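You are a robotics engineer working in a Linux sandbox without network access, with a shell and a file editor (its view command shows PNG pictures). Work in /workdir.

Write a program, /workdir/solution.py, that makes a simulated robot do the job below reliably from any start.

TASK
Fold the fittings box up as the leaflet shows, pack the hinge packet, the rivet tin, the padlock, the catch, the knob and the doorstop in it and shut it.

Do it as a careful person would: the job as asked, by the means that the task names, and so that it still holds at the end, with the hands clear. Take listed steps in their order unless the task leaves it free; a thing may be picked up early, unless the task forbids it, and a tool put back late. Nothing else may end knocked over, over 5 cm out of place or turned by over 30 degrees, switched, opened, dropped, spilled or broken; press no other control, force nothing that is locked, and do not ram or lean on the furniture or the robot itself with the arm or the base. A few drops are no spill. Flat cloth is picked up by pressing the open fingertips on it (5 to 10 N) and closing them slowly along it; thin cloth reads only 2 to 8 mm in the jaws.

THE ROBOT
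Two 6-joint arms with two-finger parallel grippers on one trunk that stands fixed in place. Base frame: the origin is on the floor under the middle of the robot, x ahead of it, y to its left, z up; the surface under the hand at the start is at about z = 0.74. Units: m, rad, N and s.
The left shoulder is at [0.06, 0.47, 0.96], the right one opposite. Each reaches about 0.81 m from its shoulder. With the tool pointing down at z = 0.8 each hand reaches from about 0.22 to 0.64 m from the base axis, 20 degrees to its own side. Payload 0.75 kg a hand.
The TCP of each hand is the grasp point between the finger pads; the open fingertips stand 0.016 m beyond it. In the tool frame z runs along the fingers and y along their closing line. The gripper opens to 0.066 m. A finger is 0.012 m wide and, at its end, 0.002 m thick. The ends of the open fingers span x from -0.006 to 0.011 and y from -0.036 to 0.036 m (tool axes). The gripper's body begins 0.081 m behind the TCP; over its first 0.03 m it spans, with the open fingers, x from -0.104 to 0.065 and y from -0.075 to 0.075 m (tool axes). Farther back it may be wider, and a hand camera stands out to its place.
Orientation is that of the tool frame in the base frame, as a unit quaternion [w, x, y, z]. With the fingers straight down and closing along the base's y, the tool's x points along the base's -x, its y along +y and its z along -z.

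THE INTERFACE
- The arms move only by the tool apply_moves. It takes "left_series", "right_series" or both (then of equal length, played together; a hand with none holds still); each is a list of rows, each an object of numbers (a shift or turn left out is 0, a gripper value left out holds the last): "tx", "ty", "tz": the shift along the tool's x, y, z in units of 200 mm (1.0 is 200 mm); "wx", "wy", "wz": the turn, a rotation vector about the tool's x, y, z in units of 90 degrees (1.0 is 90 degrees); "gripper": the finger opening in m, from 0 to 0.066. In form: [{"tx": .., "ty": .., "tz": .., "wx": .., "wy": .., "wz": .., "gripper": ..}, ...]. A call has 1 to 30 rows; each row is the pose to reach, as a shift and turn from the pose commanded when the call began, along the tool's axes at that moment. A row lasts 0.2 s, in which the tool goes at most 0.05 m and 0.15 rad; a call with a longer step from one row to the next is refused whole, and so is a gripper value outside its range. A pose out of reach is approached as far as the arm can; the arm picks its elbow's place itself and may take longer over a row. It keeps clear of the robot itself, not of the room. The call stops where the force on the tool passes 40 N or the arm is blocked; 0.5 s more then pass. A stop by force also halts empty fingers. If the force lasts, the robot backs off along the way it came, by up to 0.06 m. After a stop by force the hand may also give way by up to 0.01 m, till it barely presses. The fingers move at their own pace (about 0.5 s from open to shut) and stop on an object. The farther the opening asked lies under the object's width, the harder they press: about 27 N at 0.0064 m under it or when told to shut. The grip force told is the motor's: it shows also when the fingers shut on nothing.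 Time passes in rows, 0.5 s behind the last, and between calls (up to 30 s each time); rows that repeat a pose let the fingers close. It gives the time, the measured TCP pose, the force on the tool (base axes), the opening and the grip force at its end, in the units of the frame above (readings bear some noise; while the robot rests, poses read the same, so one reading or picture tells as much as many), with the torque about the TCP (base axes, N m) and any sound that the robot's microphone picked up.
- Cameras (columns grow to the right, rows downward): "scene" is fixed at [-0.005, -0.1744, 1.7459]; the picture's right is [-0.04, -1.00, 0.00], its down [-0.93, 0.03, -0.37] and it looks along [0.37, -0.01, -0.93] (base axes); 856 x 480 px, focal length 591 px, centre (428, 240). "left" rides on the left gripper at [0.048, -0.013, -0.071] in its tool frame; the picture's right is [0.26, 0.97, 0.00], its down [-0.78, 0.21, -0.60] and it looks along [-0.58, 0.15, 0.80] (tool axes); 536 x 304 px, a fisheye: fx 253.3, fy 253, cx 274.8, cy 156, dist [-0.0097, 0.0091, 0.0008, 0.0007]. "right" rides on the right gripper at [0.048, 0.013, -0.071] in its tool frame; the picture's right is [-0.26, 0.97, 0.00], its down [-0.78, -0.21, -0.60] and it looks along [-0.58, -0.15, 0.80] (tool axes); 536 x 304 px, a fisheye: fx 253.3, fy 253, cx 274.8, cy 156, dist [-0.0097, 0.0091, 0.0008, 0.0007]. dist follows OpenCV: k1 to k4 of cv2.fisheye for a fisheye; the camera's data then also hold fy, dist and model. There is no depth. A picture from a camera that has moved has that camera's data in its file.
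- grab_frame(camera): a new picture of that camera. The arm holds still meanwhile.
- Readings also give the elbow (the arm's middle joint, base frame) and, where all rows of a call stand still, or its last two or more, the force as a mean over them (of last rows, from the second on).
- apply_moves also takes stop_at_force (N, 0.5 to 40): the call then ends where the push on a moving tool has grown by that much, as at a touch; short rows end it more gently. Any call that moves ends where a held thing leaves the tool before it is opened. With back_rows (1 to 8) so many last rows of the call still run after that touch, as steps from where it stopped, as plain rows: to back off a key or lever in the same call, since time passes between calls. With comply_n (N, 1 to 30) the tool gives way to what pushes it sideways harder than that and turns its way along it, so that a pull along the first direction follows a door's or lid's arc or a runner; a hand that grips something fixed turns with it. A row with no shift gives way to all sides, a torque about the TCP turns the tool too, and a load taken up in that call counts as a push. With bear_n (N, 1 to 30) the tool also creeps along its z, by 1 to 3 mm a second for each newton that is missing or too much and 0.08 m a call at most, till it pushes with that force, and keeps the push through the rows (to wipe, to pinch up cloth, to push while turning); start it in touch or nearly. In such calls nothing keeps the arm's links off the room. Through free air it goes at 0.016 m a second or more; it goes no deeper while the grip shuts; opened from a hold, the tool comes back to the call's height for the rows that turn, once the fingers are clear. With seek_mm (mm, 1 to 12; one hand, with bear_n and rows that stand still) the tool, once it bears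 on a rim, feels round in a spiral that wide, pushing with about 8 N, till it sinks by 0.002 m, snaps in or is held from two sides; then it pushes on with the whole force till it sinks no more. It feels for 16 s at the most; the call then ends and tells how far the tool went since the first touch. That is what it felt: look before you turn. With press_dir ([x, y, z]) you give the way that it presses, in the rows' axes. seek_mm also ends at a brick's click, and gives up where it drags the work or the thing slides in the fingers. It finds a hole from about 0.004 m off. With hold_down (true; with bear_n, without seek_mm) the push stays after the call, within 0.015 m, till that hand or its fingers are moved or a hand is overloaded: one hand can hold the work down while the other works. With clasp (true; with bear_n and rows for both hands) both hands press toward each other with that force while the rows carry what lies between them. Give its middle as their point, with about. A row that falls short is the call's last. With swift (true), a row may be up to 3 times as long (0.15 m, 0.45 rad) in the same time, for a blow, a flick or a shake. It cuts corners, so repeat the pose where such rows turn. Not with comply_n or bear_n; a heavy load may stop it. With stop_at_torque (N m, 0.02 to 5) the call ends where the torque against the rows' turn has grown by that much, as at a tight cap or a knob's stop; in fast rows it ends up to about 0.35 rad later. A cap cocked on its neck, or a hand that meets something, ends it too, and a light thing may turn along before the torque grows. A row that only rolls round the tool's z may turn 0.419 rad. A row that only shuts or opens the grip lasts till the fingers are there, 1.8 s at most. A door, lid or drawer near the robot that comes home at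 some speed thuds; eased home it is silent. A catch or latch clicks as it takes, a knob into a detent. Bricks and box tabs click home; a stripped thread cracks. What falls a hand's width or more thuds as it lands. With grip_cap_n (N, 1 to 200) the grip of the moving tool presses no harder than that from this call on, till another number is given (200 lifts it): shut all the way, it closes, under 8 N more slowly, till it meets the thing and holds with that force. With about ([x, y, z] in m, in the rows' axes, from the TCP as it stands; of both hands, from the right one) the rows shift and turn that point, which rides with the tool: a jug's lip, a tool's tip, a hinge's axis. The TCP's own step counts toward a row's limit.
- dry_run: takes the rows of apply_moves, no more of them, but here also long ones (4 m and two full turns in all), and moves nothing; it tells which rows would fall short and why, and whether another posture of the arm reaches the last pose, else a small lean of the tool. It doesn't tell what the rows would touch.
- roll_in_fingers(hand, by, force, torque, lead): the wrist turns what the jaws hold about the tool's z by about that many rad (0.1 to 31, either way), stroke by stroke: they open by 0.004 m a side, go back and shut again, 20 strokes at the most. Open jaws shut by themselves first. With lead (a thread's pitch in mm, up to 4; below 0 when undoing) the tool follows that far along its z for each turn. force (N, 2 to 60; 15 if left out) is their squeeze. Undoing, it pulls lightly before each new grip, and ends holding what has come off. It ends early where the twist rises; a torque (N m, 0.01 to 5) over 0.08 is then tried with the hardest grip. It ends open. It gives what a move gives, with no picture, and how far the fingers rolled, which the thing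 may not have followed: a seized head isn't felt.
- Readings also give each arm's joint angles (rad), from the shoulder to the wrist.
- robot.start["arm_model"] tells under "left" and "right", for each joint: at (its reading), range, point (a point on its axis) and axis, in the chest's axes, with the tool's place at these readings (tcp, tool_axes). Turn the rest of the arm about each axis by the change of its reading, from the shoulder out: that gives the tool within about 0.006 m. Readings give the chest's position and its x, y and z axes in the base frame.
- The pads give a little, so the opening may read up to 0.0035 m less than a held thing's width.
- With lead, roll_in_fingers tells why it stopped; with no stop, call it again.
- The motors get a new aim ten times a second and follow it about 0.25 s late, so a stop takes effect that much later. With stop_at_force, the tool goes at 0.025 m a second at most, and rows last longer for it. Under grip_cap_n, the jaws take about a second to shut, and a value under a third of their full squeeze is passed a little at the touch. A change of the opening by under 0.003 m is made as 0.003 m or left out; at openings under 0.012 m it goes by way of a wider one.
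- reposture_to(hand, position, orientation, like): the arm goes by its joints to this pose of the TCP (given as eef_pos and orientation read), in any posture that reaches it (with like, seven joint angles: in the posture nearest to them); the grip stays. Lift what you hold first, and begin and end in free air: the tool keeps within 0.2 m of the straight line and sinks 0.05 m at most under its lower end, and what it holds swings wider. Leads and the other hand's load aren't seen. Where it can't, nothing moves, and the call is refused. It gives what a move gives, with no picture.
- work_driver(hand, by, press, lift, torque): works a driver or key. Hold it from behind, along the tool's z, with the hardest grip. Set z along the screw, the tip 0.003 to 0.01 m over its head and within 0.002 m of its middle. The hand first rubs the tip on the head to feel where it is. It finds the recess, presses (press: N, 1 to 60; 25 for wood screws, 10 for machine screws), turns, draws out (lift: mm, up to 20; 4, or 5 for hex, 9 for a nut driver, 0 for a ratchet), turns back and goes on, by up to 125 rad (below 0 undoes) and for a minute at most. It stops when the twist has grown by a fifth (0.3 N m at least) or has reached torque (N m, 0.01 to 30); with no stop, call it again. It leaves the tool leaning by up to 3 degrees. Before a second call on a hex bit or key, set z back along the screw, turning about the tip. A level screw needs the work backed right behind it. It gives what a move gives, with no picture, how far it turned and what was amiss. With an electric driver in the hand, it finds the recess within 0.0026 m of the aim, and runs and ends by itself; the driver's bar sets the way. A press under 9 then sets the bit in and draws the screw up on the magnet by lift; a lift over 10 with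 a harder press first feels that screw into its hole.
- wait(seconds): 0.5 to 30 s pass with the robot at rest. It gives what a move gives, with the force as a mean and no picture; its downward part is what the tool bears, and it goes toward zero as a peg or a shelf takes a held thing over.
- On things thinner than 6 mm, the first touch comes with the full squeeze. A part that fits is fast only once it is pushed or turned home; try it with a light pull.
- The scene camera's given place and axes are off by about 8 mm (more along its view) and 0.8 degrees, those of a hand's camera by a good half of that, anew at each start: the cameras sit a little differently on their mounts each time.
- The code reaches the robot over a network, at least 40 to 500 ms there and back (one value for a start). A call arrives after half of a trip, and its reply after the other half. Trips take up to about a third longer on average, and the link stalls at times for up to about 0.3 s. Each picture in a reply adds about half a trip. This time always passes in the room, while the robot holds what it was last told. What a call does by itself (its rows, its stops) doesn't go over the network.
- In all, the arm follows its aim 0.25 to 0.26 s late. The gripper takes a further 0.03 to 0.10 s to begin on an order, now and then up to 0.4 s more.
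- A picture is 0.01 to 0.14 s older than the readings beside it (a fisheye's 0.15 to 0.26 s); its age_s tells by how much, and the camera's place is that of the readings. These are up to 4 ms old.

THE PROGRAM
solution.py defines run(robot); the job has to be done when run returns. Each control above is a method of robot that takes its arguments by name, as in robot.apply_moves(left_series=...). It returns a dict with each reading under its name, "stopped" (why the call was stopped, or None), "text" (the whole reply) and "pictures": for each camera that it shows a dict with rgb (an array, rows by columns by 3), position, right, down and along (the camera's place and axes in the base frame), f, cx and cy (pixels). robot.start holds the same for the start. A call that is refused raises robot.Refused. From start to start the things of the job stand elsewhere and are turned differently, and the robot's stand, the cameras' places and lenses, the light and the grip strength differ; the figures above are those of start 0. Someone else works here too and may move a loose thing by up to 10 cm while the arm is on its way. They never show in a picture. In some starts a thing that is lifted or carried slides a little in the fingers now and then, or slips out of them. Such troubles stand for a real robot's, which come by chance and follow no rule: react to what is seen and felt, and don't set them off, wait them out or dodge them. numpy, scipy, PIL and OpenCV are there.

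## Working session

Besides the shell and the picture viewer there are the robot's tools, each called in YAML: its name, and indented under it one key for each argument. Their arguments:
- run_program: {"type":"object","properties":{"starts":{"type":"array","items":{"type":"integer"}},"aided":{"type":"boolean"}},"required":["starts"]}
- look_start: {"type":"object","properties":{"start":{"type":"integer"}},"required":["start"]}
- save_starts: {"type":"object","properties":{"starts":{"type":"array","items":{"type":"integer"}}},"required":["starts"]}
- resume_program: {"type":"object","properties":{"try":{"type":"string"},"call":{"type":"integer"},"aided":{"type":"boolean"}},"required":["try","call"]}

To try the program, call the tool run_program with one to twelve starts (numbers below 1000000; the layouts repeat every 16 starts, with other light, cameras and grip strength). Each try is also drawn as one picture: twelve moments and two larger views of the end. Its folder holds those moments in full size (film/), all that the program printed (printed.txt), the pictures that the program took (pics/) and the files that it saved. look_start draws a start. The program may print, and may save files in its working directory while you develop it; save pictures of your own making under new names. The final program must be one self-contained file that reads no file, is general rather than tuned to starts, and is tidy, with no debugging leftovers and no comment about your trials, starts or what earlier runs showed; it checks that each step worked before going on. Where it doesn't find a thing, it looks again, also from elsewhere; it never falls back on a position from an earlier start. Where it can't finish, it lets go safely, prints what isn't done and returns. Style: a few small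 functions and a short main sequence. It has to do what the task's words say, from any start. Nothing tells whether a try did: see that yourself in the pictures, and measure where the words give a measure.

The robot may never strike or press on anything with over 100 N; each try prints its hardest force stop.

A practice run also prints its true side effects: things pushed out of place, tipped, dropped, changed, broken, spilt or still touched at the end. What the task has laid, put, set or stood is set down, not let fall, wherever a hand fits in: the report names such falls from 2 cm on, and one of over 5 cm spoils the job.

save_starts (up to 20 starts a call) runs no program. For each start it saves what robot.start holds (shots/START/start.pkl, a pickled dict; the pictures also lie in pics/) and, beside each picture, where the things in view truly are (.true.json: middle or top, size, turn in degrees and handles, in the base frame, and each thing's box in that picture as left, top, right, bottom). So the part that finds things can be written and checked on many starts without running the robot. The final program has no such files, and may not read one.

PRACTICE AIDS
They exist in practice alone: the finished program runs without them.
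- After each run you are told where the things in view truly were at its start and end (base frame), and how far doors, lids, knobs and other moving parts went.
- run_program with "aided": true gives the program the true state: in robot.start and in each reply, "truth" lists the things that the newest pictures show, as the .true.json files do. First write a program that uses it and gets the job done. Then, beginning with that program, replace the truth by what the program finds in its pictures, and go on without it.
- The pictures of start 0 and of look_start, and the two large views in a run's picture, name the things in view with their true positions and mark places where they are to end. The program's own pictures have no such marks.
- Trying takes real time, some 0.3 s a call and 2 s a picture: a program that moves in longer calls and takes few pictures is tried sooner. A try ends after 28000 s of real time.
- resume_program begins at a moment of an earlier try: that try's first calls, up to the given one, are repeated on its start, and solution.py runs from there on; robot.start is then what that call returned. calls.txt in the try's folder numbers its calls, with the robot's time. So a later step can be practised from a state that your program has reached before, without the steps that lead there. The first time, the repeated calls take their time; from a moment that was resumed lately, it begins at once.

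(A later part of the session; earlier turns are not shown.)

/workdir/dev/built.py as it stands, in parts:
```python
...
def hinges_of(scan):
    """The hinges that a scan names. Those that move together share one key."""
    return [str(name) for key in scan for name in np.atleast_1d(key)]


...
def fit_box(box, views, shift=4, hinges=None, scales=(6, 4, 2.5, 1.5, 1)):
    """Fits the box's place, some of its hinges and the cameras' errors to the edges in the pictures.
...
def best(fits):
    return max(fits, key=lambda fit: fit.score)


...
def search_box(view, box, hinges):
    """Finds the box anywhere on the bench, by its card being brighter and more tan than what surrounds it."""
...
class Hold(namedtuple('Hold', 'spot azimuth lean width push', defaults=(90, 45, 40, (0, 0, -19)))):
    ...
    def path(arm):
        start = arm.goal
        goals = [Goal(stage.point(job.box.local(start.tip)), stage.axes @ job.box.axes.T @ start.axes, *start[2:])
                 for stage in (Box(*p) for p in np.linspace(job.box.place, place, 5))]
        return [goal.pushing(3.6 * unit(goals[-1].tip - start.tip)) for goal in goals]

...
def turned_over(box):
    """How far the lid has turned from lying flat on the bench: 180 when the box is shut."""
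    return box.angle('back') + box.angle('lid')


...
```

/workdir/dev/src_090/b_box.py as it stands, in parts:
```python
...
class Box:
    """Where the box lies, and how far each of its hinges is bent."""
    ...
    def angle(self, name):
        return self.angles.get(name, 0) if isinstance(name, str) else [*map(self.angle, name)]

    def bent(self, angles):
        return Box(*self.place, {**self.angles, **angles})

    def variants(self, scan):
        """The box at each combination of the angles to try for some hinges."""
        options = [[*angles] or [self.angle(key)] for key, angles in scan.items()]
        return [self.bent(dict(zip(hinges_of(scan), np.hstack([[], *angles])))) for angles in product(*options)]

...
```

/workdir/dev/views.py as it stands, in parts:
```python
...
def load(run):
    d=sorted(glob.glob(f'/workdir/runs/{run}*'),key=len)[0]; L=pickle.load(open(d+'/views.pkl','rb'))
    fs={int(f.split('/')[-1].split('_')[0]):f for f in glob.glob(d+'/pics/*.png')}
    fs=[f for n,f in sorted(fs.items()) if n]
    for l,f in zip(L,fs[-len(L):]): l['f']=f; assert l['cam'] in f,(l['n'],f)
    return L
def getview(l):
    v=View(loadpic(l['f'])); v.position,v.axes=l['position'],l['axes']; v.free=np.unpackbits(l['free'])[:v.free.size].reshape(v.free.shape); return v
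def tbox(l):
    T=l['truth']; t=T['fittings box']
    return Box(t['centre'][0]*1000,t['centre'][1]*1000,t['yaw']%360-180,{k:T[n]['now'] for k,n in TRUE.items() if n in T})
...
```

View /workdir/tmp/a.png

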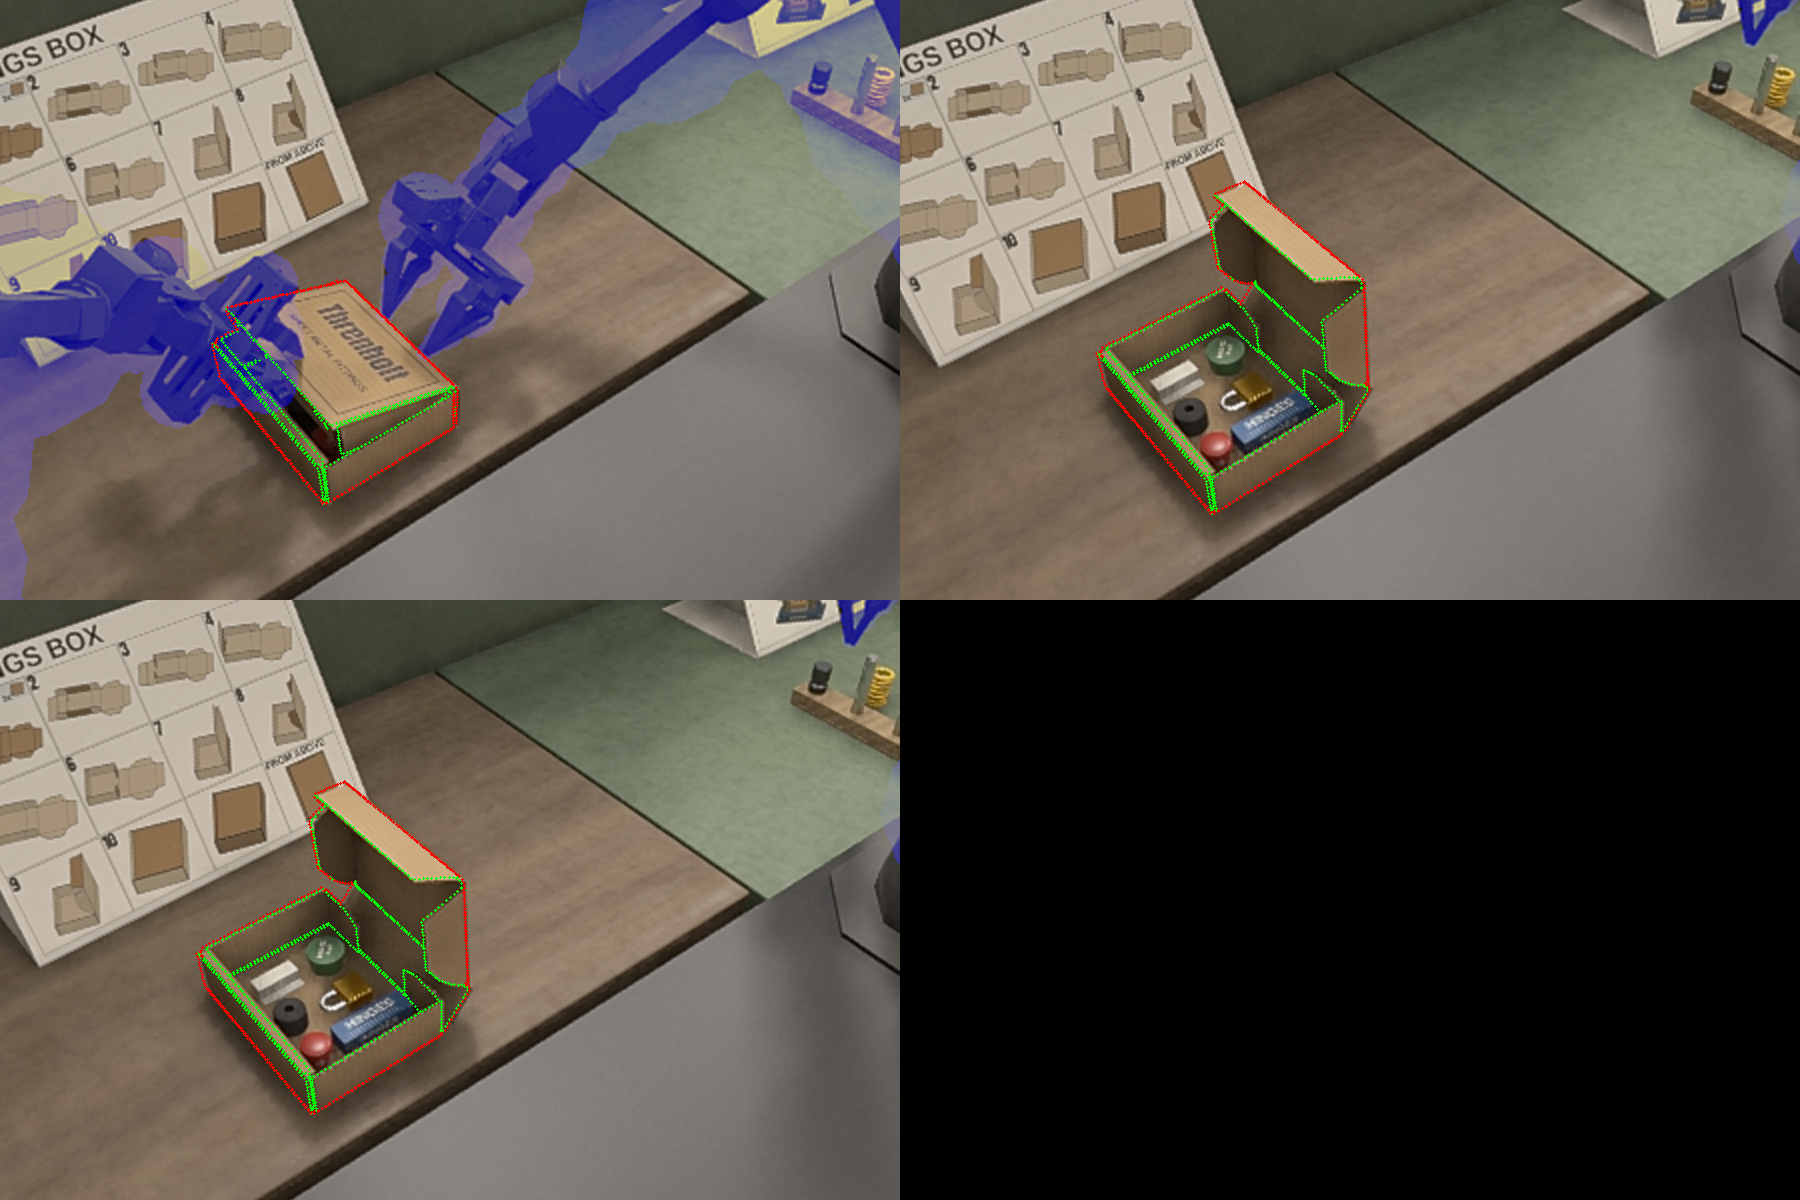

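```bash
cd /workdir/dev; cat > t21.py <<'E'
from views import *
L=load('090_start76')
l=L[-2]; v=getview(l); t=tbox(l); box=Box(*l['box'][0],l['box'][1]); print(box.place,box.angles)
loose={n:6 for n,a in box.angles.items() if a and n not in WALLS}
def show(s,f): print(s,f.box.place,f.box.angle(LID),round(f.score,1),round(f.share,2))
t0=time.time()
a=search_box(v,box,loose); show('search',a); print(time.time()-t0)
b=fit_box(box,[v],6,loose); show('local',b)
show('true',fit_box(t,[v],6,loose))
fit=best([a,b])
free=dict.fromkeys(LID,7)
t0=time.time()
other = best(fit_box(guess, [v], 3, free, (4, 2, 1)) for guess in fit.box.variants({LID: LID_POSES})); show('other',other); print(time.time()-t0)
for pose in LID_POSES:
    t0=time.time()
    g=box.bent(dict(zip(LID,pose))); show(str(pose)+' %.1f'%0,search_box(v,g,loose))
print(time.time()-t0)
E
python3 t21.py; cat ../src/b_box.py | sed -n 60,147p
```

```text
[388.83   2.69   0.36] {'far side': 90, 'far front ear': 90, 'far back ear': np.float64(90.15979881370279), 'near side': 90, 'near front ear': 90, 'near back ear': np.float64(86.6163029189715), 'front': 90, 'top': 80, 'inner': 100, 'flap': np.float64(61.48502545076562), 'back': 90, 'lid': np.float64(59.80853721159765), 'near wing': np.float64(100.53813979772545), 'far wing': np.float64(93.60369901233628)}
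search [ 330.12 -154.05   -0.1 ] [np.float64(87.21465970801725), np.float64(59.35236452987036), np.float64(60.82459973830937)] 3.9 0.16
0.9874603748321533
local [393.64  13.64   0.86] [np.float64(95.45183696346957), np.float64(52.00067539832632), np.float64(65.21379216376448)] -71.4 0.44
true [396.35  19.04   0.74] [np.float64(49.83898789435714), np.float64(42.50000003115223), np.float64(75.14710686918828)] 142.5 0.54
other [ 329.51 -153.71   -0.27] [np.float64(40.09992982589206), np.float64(46.56241872055237), np.float64(53.04365675119575)] 42.7 0.22
1.63834547996521
(32, 1, 62) 0.0 [ 334.25 -128.33  -10.27] [np.float64(19.451729864984294), np.float64(-3.1842413740217825), np.float64(61.08104258577881)] -18.7 0.24
(32, 10, 62) 0.0 [ 324.8  -127.19   -0.96] [np.float64(-0.7839820913240274), np.float64(-0.30424859410967997), np.float64(68.11937315671999)] 26.1 0.25
(32, 19, 62) 0.0 [ 329.37 -128.2    -1.2 ] [np.float64(38.84611820498226), np.float64(34.635524035935106), np.float64(63.962682248890054)] 27.1 0.22
(32, 28, 62) 0.0 [ 328.89 -126.58   -0.28] [np.float64(37.784766109308556), np.float64(35.77339262949209), np.float64(62.43009489364886)] 31.0 0.21
(32, 37, 62) 0.0 [ 329.6  -130.23   -0.08] [np.float64(33.63547233441787), np.float64(39.49315149739208), np.float64(62.350066819963715)] 30.9 0.21
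(32, 46, 62) 0.0 [ 330.95 -154.43   -0.58] [np.float64(34.095493200529695), np.float64(50.86549576126756), np.float64(54.68634878479446)] 40.0 0.22
(32, 55, 62) 0.0 [ 330.04 -169.73   -0.26] [np.float64(34.511246160631), np.float64(57.508954087611336), np.float64(55.494685190275895)] 17.2 0.18
(41, 1, 62) 0.0 [ 326.62 -128.49   -1.94] [np.float64(4.646090587705224), np.float64(-5.194730988124261), np.float64(86.66798482689272)] 15.2 0.25
(41, 10, 62) 0.0 [ 320.07 -122.39   -4.24] [np.float64(15.749675712875543), np.float64(4.001281866930494), np.float64(61.24919590555945)] -32.0 0.22
(41, 19, 62) 0.0 [ 329.26 -127.53   -0.38] [np.float64(47.117521216164654), np.float64(26.59787658262575), np.float64(62.364524849192115)] 36.8 0.23
(41, 28, 62) 0.0 [ 328.24 -130.21    0.34] [np.float64(42.6104986085458), np.float64(31.625154417955095), np.float64(61.37142858774622)] 34.3 0.22
(41, 37, 62) 0.0 [ 330.65 -154.09   -0.58] [np.float64(43.31622841583081), np.float64(42.314693976354846), np.float64(54.03744267487128)] 39.6 0.22
(41, 46, 62) 0.0 [ 330.24 -171.76    0.04] [np.float64(44.0007857382197), np.float64(49.32560240413721), np.float64(58.60982016514041)] 11.8 0.17
(41, 55, 62) 0.0 [671.71 107.25 -59.06] [np.float64(39.749226323134515), np.float64(52.79708386718418), np.float64(62.2811095215556)] -0.3 0.15
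(50, 1, 62) 0.0 [ 320.77 -126.98   -6.05] [np.float64(26.33750858989029), np.float64(-5.478857092371033), np.float64(61.96641668100197)] -56.5 0.2
(50, 10, 62) 0.0 [ 328.73 -127.     -0.31] [np.float64(56.6949486094041), np.float64(16.366523641913783), np.float64(62.64533116892732)] 36.1 0.22
(50, 19, 62) 0.0 [ 329.27 -140.09   -0.08] [np.float64(56.25111294941911), np.float64(23.407366083921282), np.float64(58.04376448176357)] 22.1 0.19
(50, 28, 62) 0.0 [ 330.08 -154.19   -0.44] [np.float64(53.704127324997415), np.float64(32.02733987156843), np.float64(53.97617941586187)] 46.1 0.24
(50, 37, 62) 0.0 [669.9   94.88 -66.89] [np.float64(49.80063464755623), np.float64(30.949432004693584), np.float64(65.4442905765809)] 1.2 0.16
(50, 46, 62) 0.0 [303.43   7.7    8.56] [np.float64(48.99948995514605), np.float64(45.912251117006456), np.float64(69.13248998367727)] -132.9 0.17
(50, 55, 62) 0.0 [ 296.23 -146.16   50.67] [np.float64(57.64906996522744), np.float64(66.74637663987131), np.float64(62.87179895423207)] -127.3 0.11
(87, 74, 101) 0.0 [ 330.59 -320.14   -0.08] [np.float64(80.5571386110419), np.float64(54.56439238431602), np.float64(101.39814717358074)] 44.6 0.27
(87, 81, 94) 0.0 [ 330.1  -328.34   -0.21] [np.float64(95.59723840148112), np.float64(80.50766145032647), np.float64(94.0)] 25.4 0.23
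(87, 88, 87) 0.0 [ 330.37 -329.16   -0.06] [np.float64(96.06750252388352), np.float64(88.99819306023649), np.float64(85.93319323503397)] 28.2 0.24
(87, 95, 80) 0.0 [ 330.14 -329.23   -0.01] [np.float64(96.41498087907533), np.float64(99.65557875876948), np.float64(77.97114189979386)] 31.4 0.25
0.781048059463501
FACE_PANEL, FACE = zip(*((i, point) for i, p in enumerate(PANELS.values()) for point in GRID[inside(p.outline, GRID)]))


def hinges_of(scan):
    """The hinges that a scan names. Those that move together share one key."""
    return [str(name) for key in scan for name in np.atleast_1d(key)]


class Box:
    """Where the box lies, and how far each of its hinges is bent."""

    def __init__(self, x, y, yaw=0, angles=None):
        self.place, self.angles = vec(x, y, yaw), dict(angles or {})

    @property
    def axes(self):
        return yawed(self.place[2])

    def point(self, p):
        return vec(*self.place[:2], BENCH) + np.asarray(p, float) @ self.axes.T

    def local(self, p):
        return (p - vec(*self.place[:2], BENCH)) @ self.axes

    def angle(self, name):
        return self.angles.get(name, 0) if isinstance(name, str) else [*map(self.angle, name)]

    def bent(self, angles):
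        return Box(*self.place, {**self.angles, **angles})

    def variants(self, scan):
        """The box at each combination of the angles to try for some hinges."""
        options = [[*angles] or [self.angle(key)] for key, angles in scan.items()]
        return [self.bent(dict(zip(hinges_of(scan), np.hstack([[], *angles])))) for angles in product(*options)]

    def frames(self):
        """Each panel's axes and origin in the box's frame."""
        R, t = [np.eye(3)], [UP * SKIN]
        for name, panel in list(PANELS.items())[1:]:
            turn = rotation(vec(*panel.axis, 0) * np.radians(self.angle(name)))
            hinge, k = vec(*panel.hinge, 0), INDEX[panel.parent]
            R.append(R[k] @ turn)
            t.append(t[k] + R[k] @ (hinge - turn @ hinge))
        return np.array(R), np.array(t)

    def on(self, panel, p, angles):
        """Where a point of the flat blank gets to with its panel at these angles, and that panel's axes."""
        R, t = self.bent(angles).frames()
        return R[INDEX[panel]] @ vec(*p) + t[INDEX[panel]], R[INDEX[panel]]

    def carry(self, panels, points):
        R, t = self.frames()
        return self.point(np.einsum('nij,nj->ni', R[panels], points) + t[panels])

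    def faces(self):
        return self.carry([*FACE_PANEL], vec(*FACE))

    def surface(self):
        return np.vstack([self.carry(BORDER_PANEL, BORDER), self.faces()])

    def edges(self, eye):
        """The border points that an eye sees: their numbers, their places on the panels, and their kinds."""
        R, t = self.frames()
        eye = self.local(eye)
        eyes = np.einsum('kji,kj->ki', R, eye - t)
        sight = unit(eyes[BORDER_PANEL] - BORDER)
        outward = np.cross(BORDER_DIR, UP)
        away = unit(np.cross(BORDER_DIR, sight)) * np.sign(sight[:, 2:])
        sharp = np.abs([90] + [self.angle(name) for name in list(PANELS)[1:]])[BORDER_HINGE] > 35
        facing = (outward * sight).sum(1) * (BORDER_HINGE == 0) * (R[BORDER_PANEL, 2, 2] < 0.97)
        width = facing / norm(eyes[BORDER_PANEL] - BORDER, axis=1) * 2 * SKIN
        found = []
        for kind, shown, face, probe in ((RIM, sharp & (abs(sight[:, 2]) > 0.12), np.sign(sight[:, 2]), -outward),
                                         (OUTLINE, sharp, np.sign(away[:, 2]), away),
                                         (FLUTES, width > 0.009, 0 * width, outward)):
            ids = np.flatnonzero(shown)
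            places, panel = BORDER[ids] + np.outer(face[ids] * SKIN, UP), BORDER_PANEL[ids]
            probes = np.einsum('nij,nj->ni', R[panel], places + probe[ids]) + t[panel]
            clear = np.ones(len(ids), bool)
            for k, other in enumerate(PANELS.values()):
                p, level = (probes - t[k]) @ R[k], SKIN * np.sign(eyes[k, 2])
                behind = (p[:, 2] - level) * np.sign(level) < -0.5
                hits = p + (eyes[k] - p) * ((level - p[:, 2]) / (eyes[k, 2] - p[:, 2] + 1e-9))[:, None]
                backdrop = (kind == OUTLINE) & (abs(p[:, 2]) < abs(eyes[k, 2]))
                test = np.flatnonzero(clear & (panel != k) & (behind | backdrop))
                clear[test[inside(other.outline, hits[test])]] = False
            found.append((ids[clear], places[clear], np.full(clear.sum(), kind)))
        return [np.concatenate(part) for part in zip(*found)]
```

```bash
cd /workdir/dev; cat > t22.py <<'E'
from views import *
from multiprocessing import Pool
import os
def refit(box,v,loose,unsure,shift,scales):
    fit=fit_box(box,[v],6,loose)
    for key,angles in unsure.items():
        free=dict.fromkeys(hinges_of([key]),7)
        other=best(fit_box(g,[v],shift,free,scales) for g in (box if MODE else fit.box).variants({key:angles}))
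        fit=best([fit,fit_box(other.box,[v],6,loose)])
    return fit
def one(a):
    global MODE
    run,n=a
    l=[l for l in load(run) if l['n']==n][0]; v=getview(l); t=tbox(l); box=Box(*l['box'][0],l['box'][1])
    loose={n:6 for n,a in box.angles.items() if a and n not in WALLS}
    tr=fit_box(t,[v],6,loose); out=f"{run}:{n} {t.angle(LID)} true {tr.score:.0f} {tr.share:.2f} d={np.round(tr.box.place-box.place)}"
    for MODE,shift,scales in ((0,3,(4,2,1)),(0,8,(6,3,1.5,1)),(1,8,(6,3,1.5,1))):
        out+=' |'
        for off in ((0,0,0),(10,-14,3),(-12,15,-3),(0,-30,0)):
            b=Box(*(tr.box.place+off),box.angles)
            f=refit(b,v,loose,{LID:LID_POSES},shift,scales)
            ok=norm(f.box.place-tr.box.place)<5 and abs(turned_over(f.box)-turned_over(t))<12
            out+=' ok' if ok else f' X{f.score:.0f}/{f.share:.2f}'
    return out
jobs=[]
for d in sorted(glob.glob('../runs/08[5-9]_*')+glob.glob('../runs/090_*')):
    if not os.path.exists(d+'/views.pkl'): continue
    run=d.split('/')[-1]
    try: L=load(run)
    except Exception as e: continue
    seen=False
    for l in L:
        if l['caller']=='review' and l['cam']=='scene' and l['box'][1].get('back',0)>80 and 'fittings box' in l['truth']:
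            t=tbox(l)
            if t.angle('back')<70 or (len(jobs)%4==0 and not seen): jobs.append((run,l['n'])); seen=True
print(len(jobs),os.cpu_count())
with Pool(os.cpu_count()) as p:
    for o in p.imap(one,jobs[:24]): print(o)
E
OMP_NUM_THREADS=1 timeout 550 python3 t22.py
```

```text
9 2
085_start48:968 [51.5, 53.1, 15.6] true 86 0.56 d=[13. -5. -1.] | ok ok ok ok | ok ok ok ok | ok ok ok ok
085_start58:823 [51.4, 52.9, 17.1] true 18 0.52 d=[10.  2.  0.] | ok ok X18/0.50 ok | ok ok X18/0.50 ok | ok ok X18/0.50 ok
089_start82:755 [51.3, 51.0, 59.7] true 51 0.55 d=[-1.  5.  0.] | ok ok ok ok | ok ok ok ok | ok ok ok X-76/0.36
090_start72:812 [51.1, 44.1, 71.6] true 38 0.52 d=[ 6.  3. -1.] | ok X38/0.52 ok X35/0.52 | ok X39/0.52 ok X38/0.52 | ok X40/0.52 ok X38/0.52
090_start72:873 [51.4, 51.0, 57.8] true 38 0.52 d=[ 0. 11.  0.] | ok X39/0.53 ok X39/0.52 | ok X40/0.53 ok X40/0.53 | ok X41/0.53 ok X40/0.53
090_start76:806 [50.2, 42.4, 71.3] true 142 0.54 d=[ 8. 16.  0.] | ok ok ok ok | ok ok ok ok | ok ok ok ok
090_start76:809 [50.2, 42.4, 71.3] true 142 0.54 d=[ 8. 16.  0.] | ok ok ok ok | ok ok ok ok | ok ok ok ok
090_start87:754 [51.0, 44.9, 72.3] true 73 0.56 d=[-2.  2. -1.] | ok X71/0.56 ok X-90/0.44 | ok ok ok X70/0.56 | ok ok ok X71/0.56
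090_start87:804 [50.7, 45.4, 73.1] true 81 0.55 d=[-1.  7. -1.] | ok X80/0.55 ok X-95/0.36 | ok X81/0.55 ok X80/0.55 | ok ok ok X81/0.55
```

```bash
cd /workdir; for r in runs/089_* runs/090_*; do echo "## $(basename $r)"; dev/sum.sh $(basename $r) 12 12 200 | grep -E "state \((7|8)|freed|down|FAILED" | sed -E 's/^[0-9]+ t[0-9]+ //; s/ r\[.*//; s/ (fw|nw|fbe|nbe)=[0-9]+//g; s/state //' ; done; diff dev/src_089/j_lid.py src/j_lid.py
```

```text
## 089_start63
## 089_start72
## 089_start75
(78, 116) [383 16 0] B=90 L=74 P=127 l[ 1 36 72]e[-3 -6 5]w30F[ 2 -1 4]
freed [383 16 0] B=90 L=80 P=97 l[ 3 64 63]e[-2 -3 -1]w66F[ 8 -11 -4]
down [383 17 0] B=90 L=92 P=88 l[ 3 67 40]e[-2 1 -4]w66F[0 0 6]
## 089_start76
## 089_start77
(78, 116) [391 20 -1] B=88 L=76 P=120 l[-5 46 74]e[-2 -4 7]w29F[3 1 6]
freed [391 20 -2] B=90 L=76 P=98 l[-6 69 68]e[-2 -2 4]w66F[ 9 -11 -4]
down [391 21 -1] B=90 L=90 P=90 l[-5 72 43]e[-2 2 -1]w66F[-1 1 6]
## 089_start78
(78, 116) [386 22 -1] B=90 L=76 P=125 l[-2 44 71]e[-2 -5 4]w28F[4 0 4]
freed [384 28 -1] B=90 L=78 P=98 l[ 0 64 64]e[-2 -2 1]w66F[ 9 -10 -4]
down [384 28 -1] B=90 L=91 P=89 l[ 0 67 41]e[-2 1 -2]w66F[ 1 -2 6]
## 089_start79
(78, 116) [386 26 -1] B=90 L=75 P=125 l[-7 43 70]e[-4 -5 3]w28F[0 1 5]
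freed [386 26 -1] B=90 L=79 P=97 l[-4 70 63]e[-3 -2 -1]w66F[ 9 -10 -5]
down [387 27 -1] B=90 L=91 P=89 l[-5 73 40]e[-2 2 -4]w66F[ 0 -1 5]
## 089_start80
(78, 116) [379 26 0] B=90 L=76 P=122 l[ 2 38 70]e[-2 -5 3]w29F[2 2 5]
freed [378 27 0] B=90 L=79 P=97 l[ 3 63 62]e[-3 -2 -1]w66F[ 8 -11 -4]
down [378 27 0] B=90 L=92 P=89 l[ 3 66 39]e[-3 2 -4]w66F[ 0 -2 6]
## 089_start81
## 089_start82
(78, 116) [381 21 -1] B=90 L=73 P=129 l[ 3 37 73]e[-2 -6 6]w28F[1 0 4]
freed [380 23 -1] B=90 L=78 P=71 l[ 5 63 65]e[-3 -2 2]w66F[ 8 -10 -3]
down [381 22 -1] B=90 L=85 P=41 l[ 5 66 51]e[-1 0 7]w66F[-5 6 20]
FAILED the lid does not stay shut ['shut:1895']
(78, 116) [380 31 -1] B=88 L=78 P=123 l[ 3 39 70]e[-2 -5 3]w29F[1 1 5]
freed [379 33 -1] B=90 L=78 P=97 l[ 5 62 64]e[-2 -2 1]w66F[ 9 -10 -4]
down [379 33 -1] B=90 L=91 P=89 l[ 5 67 41]e[-2 2 -3]w66F[ 2 -3 5]
## 089_start83
(78, 116) [389 7 -2] B=90 L=75 P=120 l[-1 44 71]e[-1 -4 4]w28F[2 0 5]
freed [388 11 -2] B=90 L=78 P=98 l[ 0 64 64]e[-1 -2 1]w66F[ 9 -11 -4]
down [388 11 -2] B=90 L=91 P=89 l[ 1 68 40]e[-1 2 -3]w66F[0 0 4]
## 089_start84
(78, 116) [378 2 0] B=90 L=74 P=131 l[ 3 38 73]e[ -3 -10 6]w29F[2 0 4]
freed [377 4 0] B=90 L=79 P=97 l[ 6 66 64]e[-3 -3 1]w66F[ 9 -12 -4]
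down [378 4 0] B=88 L=86 P=92 l[ 7 64 55]e[-1 -5 11]w66F[-8 9 22]
## 090_start63
(77, 117) [394 12 -2] B=90 L=77 P=119 l[-7 47 69]e[-3 -2 0]w28F[2 0 6]
(81, 112, 18) [394 12 -2] B=90 L=80 P=119 l[-9 48 64]e[-5 -4 0]w26F[-1 3 -5]
freed [394 12 -2] B=90 L=81 P=97 l[-4 73 60]e[-1 0 -2]w66F[ 9 -10 -4]
down [394 12 -2] B=90 L=91 P=89 l[-5 77 39]e[-1 4 -4]w66F[ 2 -1 5]
## 090_start72
(77, 117) [384 14 0] B=89 L=75 P=125 l[-2 37 73]e[-6 -6 4]w28F[2 0 4]
(81, 112, 18) [384 14 0] B=89 L=76 P=120 l[ 1 39 76]e[-3 -8 11]w26F[ 1 4 -6]
FAILED the flap does not go in ['shut:1899', 'tuck_flap:1793', 'guide:1779'] l[ 1 39 76]e[-3 -8 11]w26F[ 1 4 -6]
(77, 117) [388 17 -1] B=90 L=76 P=121 l[ 2 41 69]e[-3 -4 0]w28F[3 0 4]
(81, 112, 18) [390 21 -1] B=89 L=77 P=130 l[ 2 37 72]e[-2 -7 8]w25F[-2 5 -6]
freed [390 25 -1] B=90 L=75 P=74 l[ 5 59 69]e[ 0 -3 8]w66F[ 9 -11 -5]
down [390 25 -1] B=90 L=85 P=44 l[ 6 62 51]e[1 0 7]w66F[-6 6 12]
FAILED the lid does not stay shut ['shut:1905']
(77, 117) [389 35 0] B=89 L=77 P=126 l[ 2 37 71]e[-3 -6 2]w28F[1 1 5]
(81, 112, 18) [388 35 0] B=90 L=78 P=127 l[ 3 39 69]e[-4 -6 5]w26F[-2 3 -5]
freed [388 38 -1] B=90 L=79 P=97 l[ 6 62 63]e[-1 -1 2]w66F[ 10 -10 -4]
down [388 38 0] B=90 L=90 P=90 l[ 7 64 41]e[-1 2 -2]w66F[ 0 -2 6]
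## 090_start76
(77, 117) [390 5 1] B=90 L=75 P=118 l[ 0 43 71]e[-2 -2 2]w27F[2 0 5]
(81, 112, 18) [392 6 0] B=88 L=76 P=119 l[ 1 40 77]e[ 0 -7 13]w27F[ 3 0 -5]
FAILED the flap does not go in ['shut:1899', 'tuck_flap:1793', 'guide:1779'] l[ 1 40 77]e[ 0 -7 13]w27F[ 3 0 -5]
## 090_start81
(77, 117) [382 11 1] B=87 L=82 P=117 l[ 3 37 68]e[-3 -1 -1]w28F[2 1 5]
(81, 112, 18) [382 11 1] B=87 L=82 P=113 l[ 2 37 66]e[-4 -4 2]w27F[-3 6 -4]
freed [382 11 0] B=89 L=82 P=95 l[ 4 60 60]e[-3 -1 -1]w66F[ 9 -12 -5]
down [382 11 0] B=90 L=92 P=88 l[ 4 63 39]e[-2 3 -5]w66F[ 2 -2 5]
## 090_start85
(77, 117) [383 55 1] B=90 L=76 P=122 l[-1 35 70]e[-2 -4 1]w29F[ 2 -1 4]
(81, 112, 18) [382 56 1] B=90 L=79 P=121 l[-2 37 67]e[-4 -5 3]w27F[0 4 0]
freed [382 57 1] B=90 L=81 P=97 l[ 2 60 60]e[-1 -1 -1]w66F[10 -9 -5]
down [382 57 1] B=90 L=91 P=89 l[ 1 64 41]e[-3 3 -3]w66F[ 2 -3 7]
## 090_start86
(77, 117) [391 5 -1] B=90 L=77 P=120 l[-8 44 68]e[-4 -4 -1]w29F[1 1 6]
(81, 112, 18) [391 5 -1] B=90 L=79 P=122 l[-8 45 65]e[-5 -5 1]w27F[ 1 3 -2]
freed [391 6 -1] B=90 L=81 P=97 l[-6 70 60]e[-3 0 -2]w66F[ 8 -10 -4]
down [391 7 -1] B=90 L=92 P=88 l[-5 71 37]e[-2 2 -6]w66F[ 2 -1 6]
## 090_start87
(77, 117) [382 16 0] B=90 L=76 P=124 l[ 7 38 71]e[-3 -4 2]w28F[2 0 5]
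(81, 112, 18) [383 17 0] B=86 L=79 P=124 l[ 7 35 75]e[-3 -9 11]w26F[-1 2 -5]
FAILED the flap does not go in ['shut:1899', 'tuck_flap:1793', 'guide:1779'] l[ 7 35 75]e[-3 -9 11]w26F[-1 2 -5]
(77, 117) [382 21 -1] B=90 L=77 P=121 l[ 6 39 70]e[-4 -5 1]w29F[2 1 4]
(81, 112, 18) [384 22 -1] B=88 L=78 P=124 l[ 6 37 74]e[-2 -9 9]w26F[0 2 0]
FAILED the flap does not go in ['shut:1899', 'tuck_flap:1793', 'guide:1779'] l[ 6 37 74]e[-2 -9 9]w26F[0 2 0]
(77, 117) [383 30 -2] B=90 L=76 P=121 l[ 6 39 71]e[-4 -6 2]w28F[2 1 5]
(81, 112, 18) [382 31 -2] B=90 L=80 P=124 l[ 7 39 68]e[-6 -8 3]w26F[-2 4 -6]
freed [382 32 -2] B=90 L=81 P=97 l[11 65 61]e[-2 -1 0]w66F[ 9 -10 -4]
down [382 32 -2] B=90 L=91 P=89 l[10 67 41]e[-2 1 -2]w66F[ 2 -2 6]
## 090_start88
(77, 117) [387 13 -1] B=89 L=77 P=121 l[-2 40 70]e[-3 -4 1]w28F[3 0 5]
(81, 112, 18) [385 14 0] B=90 L=78 P=123 l[-1 40 67]e[-6 -6 3]w27F[0 3 0]
freed [385 14 0] B=90 L=81 P=97 l[ 3 67 60]e[-3 0 -1]w66F[ 9 -10 -4]
down [385 14 0] B=90 L=91 P=89 l[ 3 69 40]e[-3 2 -3]w66F[ 2 -2 5]
## 090_start89
(77, 117) [387 9 -1] B=89 L=77 P=122 l[ 1 41 71]e[-1 -4 2]w29F[3 0 4]
(81, 112, 18) [386 9 -1] B=90 L=79 P=123 l[ 1 42 67]e[-3 -6 3]w27F[ 0 5 -5]
freed [386 10 -1] B=90 L=81 P=96 l[ 4 68 60]e[-1 1 -1]w66F[ 10 -11 -5]
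down [386 10 -1] B=90 L=91 P=89 l[ 3 70 41]e[-1 2 -2]w66F[0 0 6]
## 090_start90
(77, 117) [383 22 -1] B=88 L=79 P=111 l[ 0 45 68]e[-3 -1 -1]w29F[2 3 6]
(81, 112, 18) [383 22 -1] B=89 L=80 P=115 l[-1 44 67]e[-5 -5 2]w28F[ 0 4 -5]
freed [383 22 -1] B=90 L=80 P=97 l[ 1 65 62]e[-3 -3 0]w66F[ 8 -11 -4]
down [383 22 -1] B=90 L=90 P=90 l[ 1 69 41]e[-3 1 -2]w66F[ 2 -3 6]
## 090_start91
(77, 117) [382 23 -1] B=90 L=75 P=123 l[ 1 39 72]e[-3 -3 3]w28F[3 1 5]
(81, 112, 18) [382 23 -1] B=90 L=79 P=125 l[ 1 40 68]e[-4 -5 4]w26F[ 0 3 -4]
freed [381 25 -2] B=90 L=80 P=97 l[ 3 63 62]e[-2 0 1]w66F[ 8 -10 -4]
down [381 25 -2] B=90 L=91 P=89 l[ 3 65 41]e[-2 2 -2]w66F[ 1 -2 6]
## 090_start92
(77, 117) [388 17 -1] B=90 L=75 P=122 l[-14 40 72]e[-2 -3 3]w29F[2 1 6]
(81, 112, 18) [388 18 -1] B=90 L=76 P=126 l[-15 39 71]e[-3 -7 7]w27F[2 2 0]
freed [387 22 -2] B=90 L=79 P=97 l[-13 60 63]e[-1 -2 1]w66F[ 8 -10 -4]
down [387 22 -2] B=90 L=90 P=91 l[-13 62 43]e[-1 1 -1]w66F[ 2 -2 6]
38a39,40
>     if arm.width < 0.8:
>         raise Failed('the flap is not in the fingers')
130,131c132,133
< def hinge_goal(box, lid, flap, off=0, force=0):
<     """The fingers astride the flap's hinge, with one tip on the lid and one on the flap."""
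---
> def hinge_goal(box, lid, flap, reach=26, off=0, force=0):
>     """The fingers astride the flap's hinge, with one tip on the lid and one at some reach down the flap."""
134c136
<     lower, axes = box.on('flap', (0, -263.3 - 26, -SKIN - off), angles)
---
>     lower, axes = box.on('flap', (0, -263.3 - reach, -SKIN - off), angles)
136c138
<     return at(box, (upper + lower) / 2, FRONT.axes(tilt), norm(lower - upper), push=force * (axes[:, 2] - 0.3 * UP))
---
>     return at(box, (upper + lower) / 2, FRONT.axes(tilt), norm(lower - upper), push=force * (axes[:, 2] - 0.6 * UP))
162c164
<     job.travel(job.left, hinge_goal(job.box, 62, flap, 10).raised(35))
---
>     job.travel(job.left, hinge_goal(job.box, 62, flap, off=10).raised(35))
185c187
<     job.move(left, hinge_goal(job.box, lid, flap, 8))
---
>     job.move(left, hinge_goal(job.box, lid, flap, off=8))
195,196c197,199
<     guide((70, 119), (78, 116))
<     job.move(left, *(top_goal(job.box, *pose) for pose in ((77, 30, 36), (75, 20, 50), (74, 20, OPEN))), step=5)
---
>     guide((70, 119), (77, 117))
>     guide((79, 115, 22), (81, 112, 18))
>     job.move(left, *(top_goal(job.box, 72, *pose) for pose in ((22, 34), (14, 50), (20, OPEN))), step=5)
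198d200
<     dbg(peek=0)
```

```bash
cd /workdir; cat src/f_rig.py; sed -n 1,110p src/i_fold.py
```

```text
# ---------------------------------------------------------------- moving

def between(a, b, t):
    """The pose that lies a part t of the way from pose a to pose b."""
    return a[0] + (b[0] - a[0]) * t, a[1] @ rotation(rotation_vector(a[1].T @ b[1]) * t)


def strides(a, b, step, turn):
    """How many steps of some length and turn lie between two poses."""
    return max(norm(b[0] - a[0]) / step, norm(rotation_vector(a[1].T @ b[1])) / turn)


def paced(rows):
    """Each arm's rows, with more put in wherever a step would be longer than the robot allows."""
    result = {arm: [arm.command] for arm in rows}
    for moment in zip(*rows.values()):
        legs = [(series, series[-1], row) for series, row in zip(result.values(), moment)]
        count = 1 + int(max(strides(a, b, 48, 0.145) for _, a, b in legs))
        for series, a, b in legs:
            series += [(*between(a, b, (k + 1) / count), b[2]) for k in range(count)]
    return {arm: series[1:] for arm, series in result.items()}


class Rig:
    """Moves the two arms."""

    def __init__(self, robot):
        self.robot, self.reply, self.clicks = robot, robot.start, 0
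        self.left, self.right = self.arms = Arm('left', robot.start), Arm('right', robot.start)

    def other(self, arm):
        return self.right if arm is self.left else self.left

    def call(self, control, **arguments):
        try:
            reply = getattr(self.robot, control)(**arguments)
        except self.robot.Refused as refusal:
            raise Failed(f'a call was refused: {refusal}')
        self.clicks += ''.join(re.findall('heard.*', reply['text'])).count('click')
        if 'time_s' in reply:
            self.reply = reply
            for arm in self.arms:
                arm.read(reply)
        return reply

    def wait(self, seconds):
        self.call('wait', seconds=seconds)

    def anchor(self, arm):
        """Sends the last command as an absolute pose, since the rows only ever tell the way on from it."""
        x, y, z, w = Rotation.from_matrix(arm.command[1]).as_quat().tolist()
        self.call('reposture_to', hand=arm.name, position=(arm.command[0] / 1000).tolist(), orientation=[w, x, y, z],
                  like=self.reply[arm.name + '_joint angles'])

    def play(self, rows, **options):
        """Sends rows for one arm or both, 30 at a time."""
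        while any(rows.values()):
            rows = paced(rows)
            reply = self.call('apply_moves', **options, **{
                arm.name + '_series': arm.series(series[:30]) for arm, series in rows.items()})
            ended = re.search(r'(?:stopped in|out of reach.*?) row (\d+)', reply['text'])
            done, count = int(ended.group(1)) if ended else 30, max(map(len, rows.values()))
            for arm, series in rows.items():
                arm.command = series[:done][-1]
            if 'now the measured one' in reply['text']:
                rows = {arm: rows.get(arm, [arm.command] * count) for arm in self.arms}
                for arm in self.arms:
                    arm.command = arm.told
            if 'left the tool' in (reply['stopped'] or '') and not any(len(arm.cargo) for arm in self.arms):
                done = max(done - 1, 1)  # it was only card that slid out of a pinch
            elif reply['stopped'] or ended:
                for arm in self.arms:
                    arm.rest()
                raise Failed(reply['stopped'] or 'a pose was out of reach')
            rows = {arm: series[done:] for arm, series in rows.items()}

    def move(self, arm, *goals, also=(), step=25, turn=0.11, hold=0, **options):
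        """Moves in straight lines through the goals, and the other arm in step with it through its own."""
        paths = {arm: goals, self.other(arm): also} if also else {arm: goals}
        rows = {mover: [] for mover in paths}
        for k in range(len(goals)):
            legs = {mover: (mover.goal, path[min(k, len(path) - 1)]) for mover, path in paths.items()}
            count = max(max(strides(a, b, step, turn), norm(b.push - a.push) / 6, 1) for a, b in legs.values())
            for mover, (a, b) in legs.items():
                for t in np.linspace(0, 1, int(count + 1.99))[1:]:
                    q = mover.solve(Goal(*between(a, b, t)))[0]
                    rows[mover].append(mover.row(q, b.width, a.push + (b.push - a.push) * t))
                mover.goal = b
        self.play({mover: series + series[-1:] * hold for mover, series in rows.items()}, **options)

    def grip(self, arm, width, rows=4, **options):
        self.move(arm, arm.goal.opened(width), hold=rows - 1, **options)

    def settle(self, arm, tolerance=1.5):
        """Corrects the command, by a few newtons at most, until the fingertips have got to their goal."""
        limit = 6 * LEVERS / STIFFNESS
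        for _ in range(3):
            if norm(arm.tip - arm.goal.tip) < tolerance:
                return
            error = np.where(abs(arm.target - arm.joints) > 0.0015, arm.target - arm.joints, 0)
            arm.bias = np.clip(arm.bias + error * np.where(np.sign(error) * arm.sense > 0.5, 1, 0.5), -limit, limit)
            arm.sense = np.where(error, np.sign(error), arm.sense)
            self.move(arm, arm.goal)

    def route(self, arm, goal, obstacles):
        """Joint angles to pass on the way to a goal: the shortest of some raised and widened ways that is clear."""
        tree, others = cKDTree(obstacles), self.other(arm).balls(whole=True)

        def clearance(q, width):
            balls = arm.balls(q, width)
            room = min((tree.query(balls[:, :3])[0] - balls[:, 3]).min(), headroom(balls).min())
            return min(room, gap(balls, others) - 8), balls[0, :3]

        def via(end, height, shift=(0, 0)):
            tip = vec(*end.tip[:2] + vec(*shift) * (1, arm.side), max(end.tip[2], BENCH + height))
            return np.clip(arm.solve(end._replace(tip=tip))[0], *(LIMITS + (0.12, -0.12)).T + arm.offsets)

        def danger(way):
            worst = 0
            for k, (a, b) in enumerate(zip(way, way[1:])):
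                for t in np.linspace(0, 1, int(abs(b - a) @ LEVERS / 30) + 2)[1:]:
                    clear, place = clearance(a + (b - a) * t, goal.width if k else arm.goal.width)
                    worst = max(worst, min(20, *(c - 3 + 0.2 * norm(place - p) for c, p in ends)) - clear)
            return worst

        first, last = arm.target, arm.solve(goal)[0]
        ends = clearance(first, arm.goal.width), clearance(last, goal.width)
        ways = [[first, first, last]] + [
            [first, via(arm.goal, height), via(arm.goal, height, shift), via(goal, height, shift), via(goal, height), last]
            for height in (70, 110, 160, 220, 290) for shift in ((0, 0), (-50, 0), (0, 90), (-50, 180))]
        tried = []
        for way in sorted(ways, key=lambda way: (abs(np.diff(way, axis=0)) @ LEVERS).sum()):
            tried.append((danger(way), way))
            if not tried[-1][0]:
                break
        worst, way = min(tried, key=lambda pair: pair[0])
        dbg(route=(arm.name, len(tried), worst, [round(c) for c, _ in ends]))
        if worst > 25:
            raise Failed('no way is clear')
        return way

    def swing(self, arm, way, goal):
        """Moves by the joints along a way to a goal."""
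        rows, arm.bias = [], np.zeros(6)
        for k, (a, b) in enumerate(zip(way, way[1:])):
            poses = [arm.forward(q)[:2] for q in np.linspace(a, b, 9)]
            pace = max(strides(*leg, 35, 0.125) for leg in zip(poses, poses[1:]))
            if pace > 0.005 or k == len(way) - 2:
                steps = np.linspace(a, b, int(max(8 * pace, abs(b - a).max() / 0.2)) + 2)[1:]
                rows += [arm.row(q, goal.width if k else arm.goal.width) for q in (*steps, b)]
        arm.goal = goal
        self.play({arm: rows})


# ---------------------------------------------------------------- holding and dragging the box

class Hold(namedtuple('Hold', 'spot azimuth lean width push', defaults=(90, 45, 40, (0, 0, -19)))):
    """How a hand presses on the box. At azimuth 90 its fingers lean toward the other arm."""

    def goal(self, box, arm):
        return at(box, self.spot, tool(-self.azimuth * arm.side, self.lean), self.width)


ON_BASE = Hold((0, -5, 3))
BEHIND_BASE = Hold((0, -55, 3), width=OPEN)
ON_LID = Hold((0, -155, 3))
ON_FRONT_WALL = Hold((0, 70.5, 55), push=(0, -3, -15))
UNDER_FLAP = ON_FRONT_WALL._replace(lean=58)
INSIDE_BACK = BEHIND_BASE._replace(lean=22)


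def let_go(job, *arms):
    """Takes the hands off the box."""
    arms = [arm for arm in arms or job.arms if arm.holding]
    for arm in arms:
        arm.holding, arm.steady = None, False
    if arms:
        paths = [[arm.goal.eased(), arm.goal.raised(25)] for arm in arms]
        job.move(arms[0], *paths[0], also=paths[1] if paths[1:] else ())


def press(job, arm, how, firmly=False):
    """Sets a hand's fingertips on the box."""
    job.travel(arm, how.goal(job.box, arm).raised(35))
    job.look(arm)
    goal = how.goal(job.box, arm)
    job.move(arm, goal.raised(6))
    job.settle(arm, 3)
    job.move(arm, goal, goal.pushing(job.box.axes @ how.push * 0.75), step=3)
    arm.holding, arm.steady, arm.sense = how, firmly, arm.sense * (not firmly)
    job.move(arm, goal.pushing(job.box.axes @ how.push))


def hold(job, arm, how):
    """Holds the box down with one hand."""
    if arm.holding != how:
        let_go(job)
        press(job, arm, how, firmly=True)


def light_hold(job, arm, spots, place):
    """The hold on one of some spots that has the most reach and room both where the box is and at another place."""
    def spare(how, box):
        q, ease = arm.solve(how.goal(box, arm))
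        balls, card = arm.balls(q, how.width), box.surface()
        distances = cKDTree(np.vstack([job.solids, card[card[:, 2] > BENCH + 6]])).query(balls[:, :3])[0]
        return min(ease, (distances - balls[:, 3]).min(), headroom(balls)[balls[:, 3] > 30].min() - 20, 30)

    holds = [Hold((*spot, 3), azimuth, lean, 50, (0, 0, -8)) for spot in spots for azimuth in (90, 60, 120) for lean in (15, 30, 45)]
    return max(holds, key=lambda how: min(spare(how, job.box), spare(how, Box(*place, job.box.angles))))


def drag(job, place):
    """Slides the box over the bench to a place, with both hands pressed lightly on it."""
    def miss():
        return norm((job.box.place - place) * (1.2, 0.8, 3))

    def path(arm):
        start = arm.goal
        goals = [Goal(stage.point(job.box.local(start.tip)), stage.axes @ job.box.axes.T @ start.axes, *start[2:])
                 for stage in (Box(*p) for p in np.linspace(job.box.place, place, 5))]
        return [goal.pushing(3.6 * unit(goals[-1].tip - start.tip)) for goal in goals]

    def finish(arm):
        end = arm.goal
        return [end._replace(tip=end.tip + (end.tip - arm.tip) * (1, 1, 0)), end.eased()]

    for tolerance in (10, 10, 13, 16):
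        if miss() < tolerance:
            return
        let_go(job)
        front = [(0, 105), (-50, 155)] if job.box.angle('front') < 5 else [(0, 10), (0, -30)]
        for arm, spots in zip(job.arms, (front, [(0, -200), (-30, -230), (30, -230), (50, -165)])):
            press(job, arm, light_hold(job, arm, spots, place))
        job.move(job.left, *path(job.left), also=path(job.right), step=12, turn=0.05)
        dbg(state='dragged')
        job.move(job.left, *finish(job.left), also=finish(job.right))
        job.box = Box(*place, job.box.angles)
        let_go(job)
        job.look(*job.arms, shift=12)
    if miss() > 20:
        raise Failed('the box does not slide into place')


# ---------------------------------------------------------------- folding

def spring(length, angle, lever):
    """The force with which a hinge of some length resists being bent."""
    return 1.08 * length * np.radians(max(min(angle, 21), 0.45 * angle)) / lever


class Crease:
    """A panel that lies flat, and the poses in which one fingertip bends it up from behind its free edge."""

    def __init__(self, name, point, reach, length, azimuth, lean, force, scoop=7):
        self.name, self.point, self.reach, self.length = name, vec(*point, SKIN), reach, length
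        self.axis, self.upright = vec(*PANELS[name].axis, 0), tool(azimuth, lean)
        self.outward, self.force, self.scoop = np.cross(UP, self.axis), force, scoop
        self.finger = np.sign(self.upright[:, 1] @ self.outward)

    def axes(self, tilt):
        return rotation(-self.axis * np.radians(tilt)) @ self.upright

    def turned(self, angle):
```

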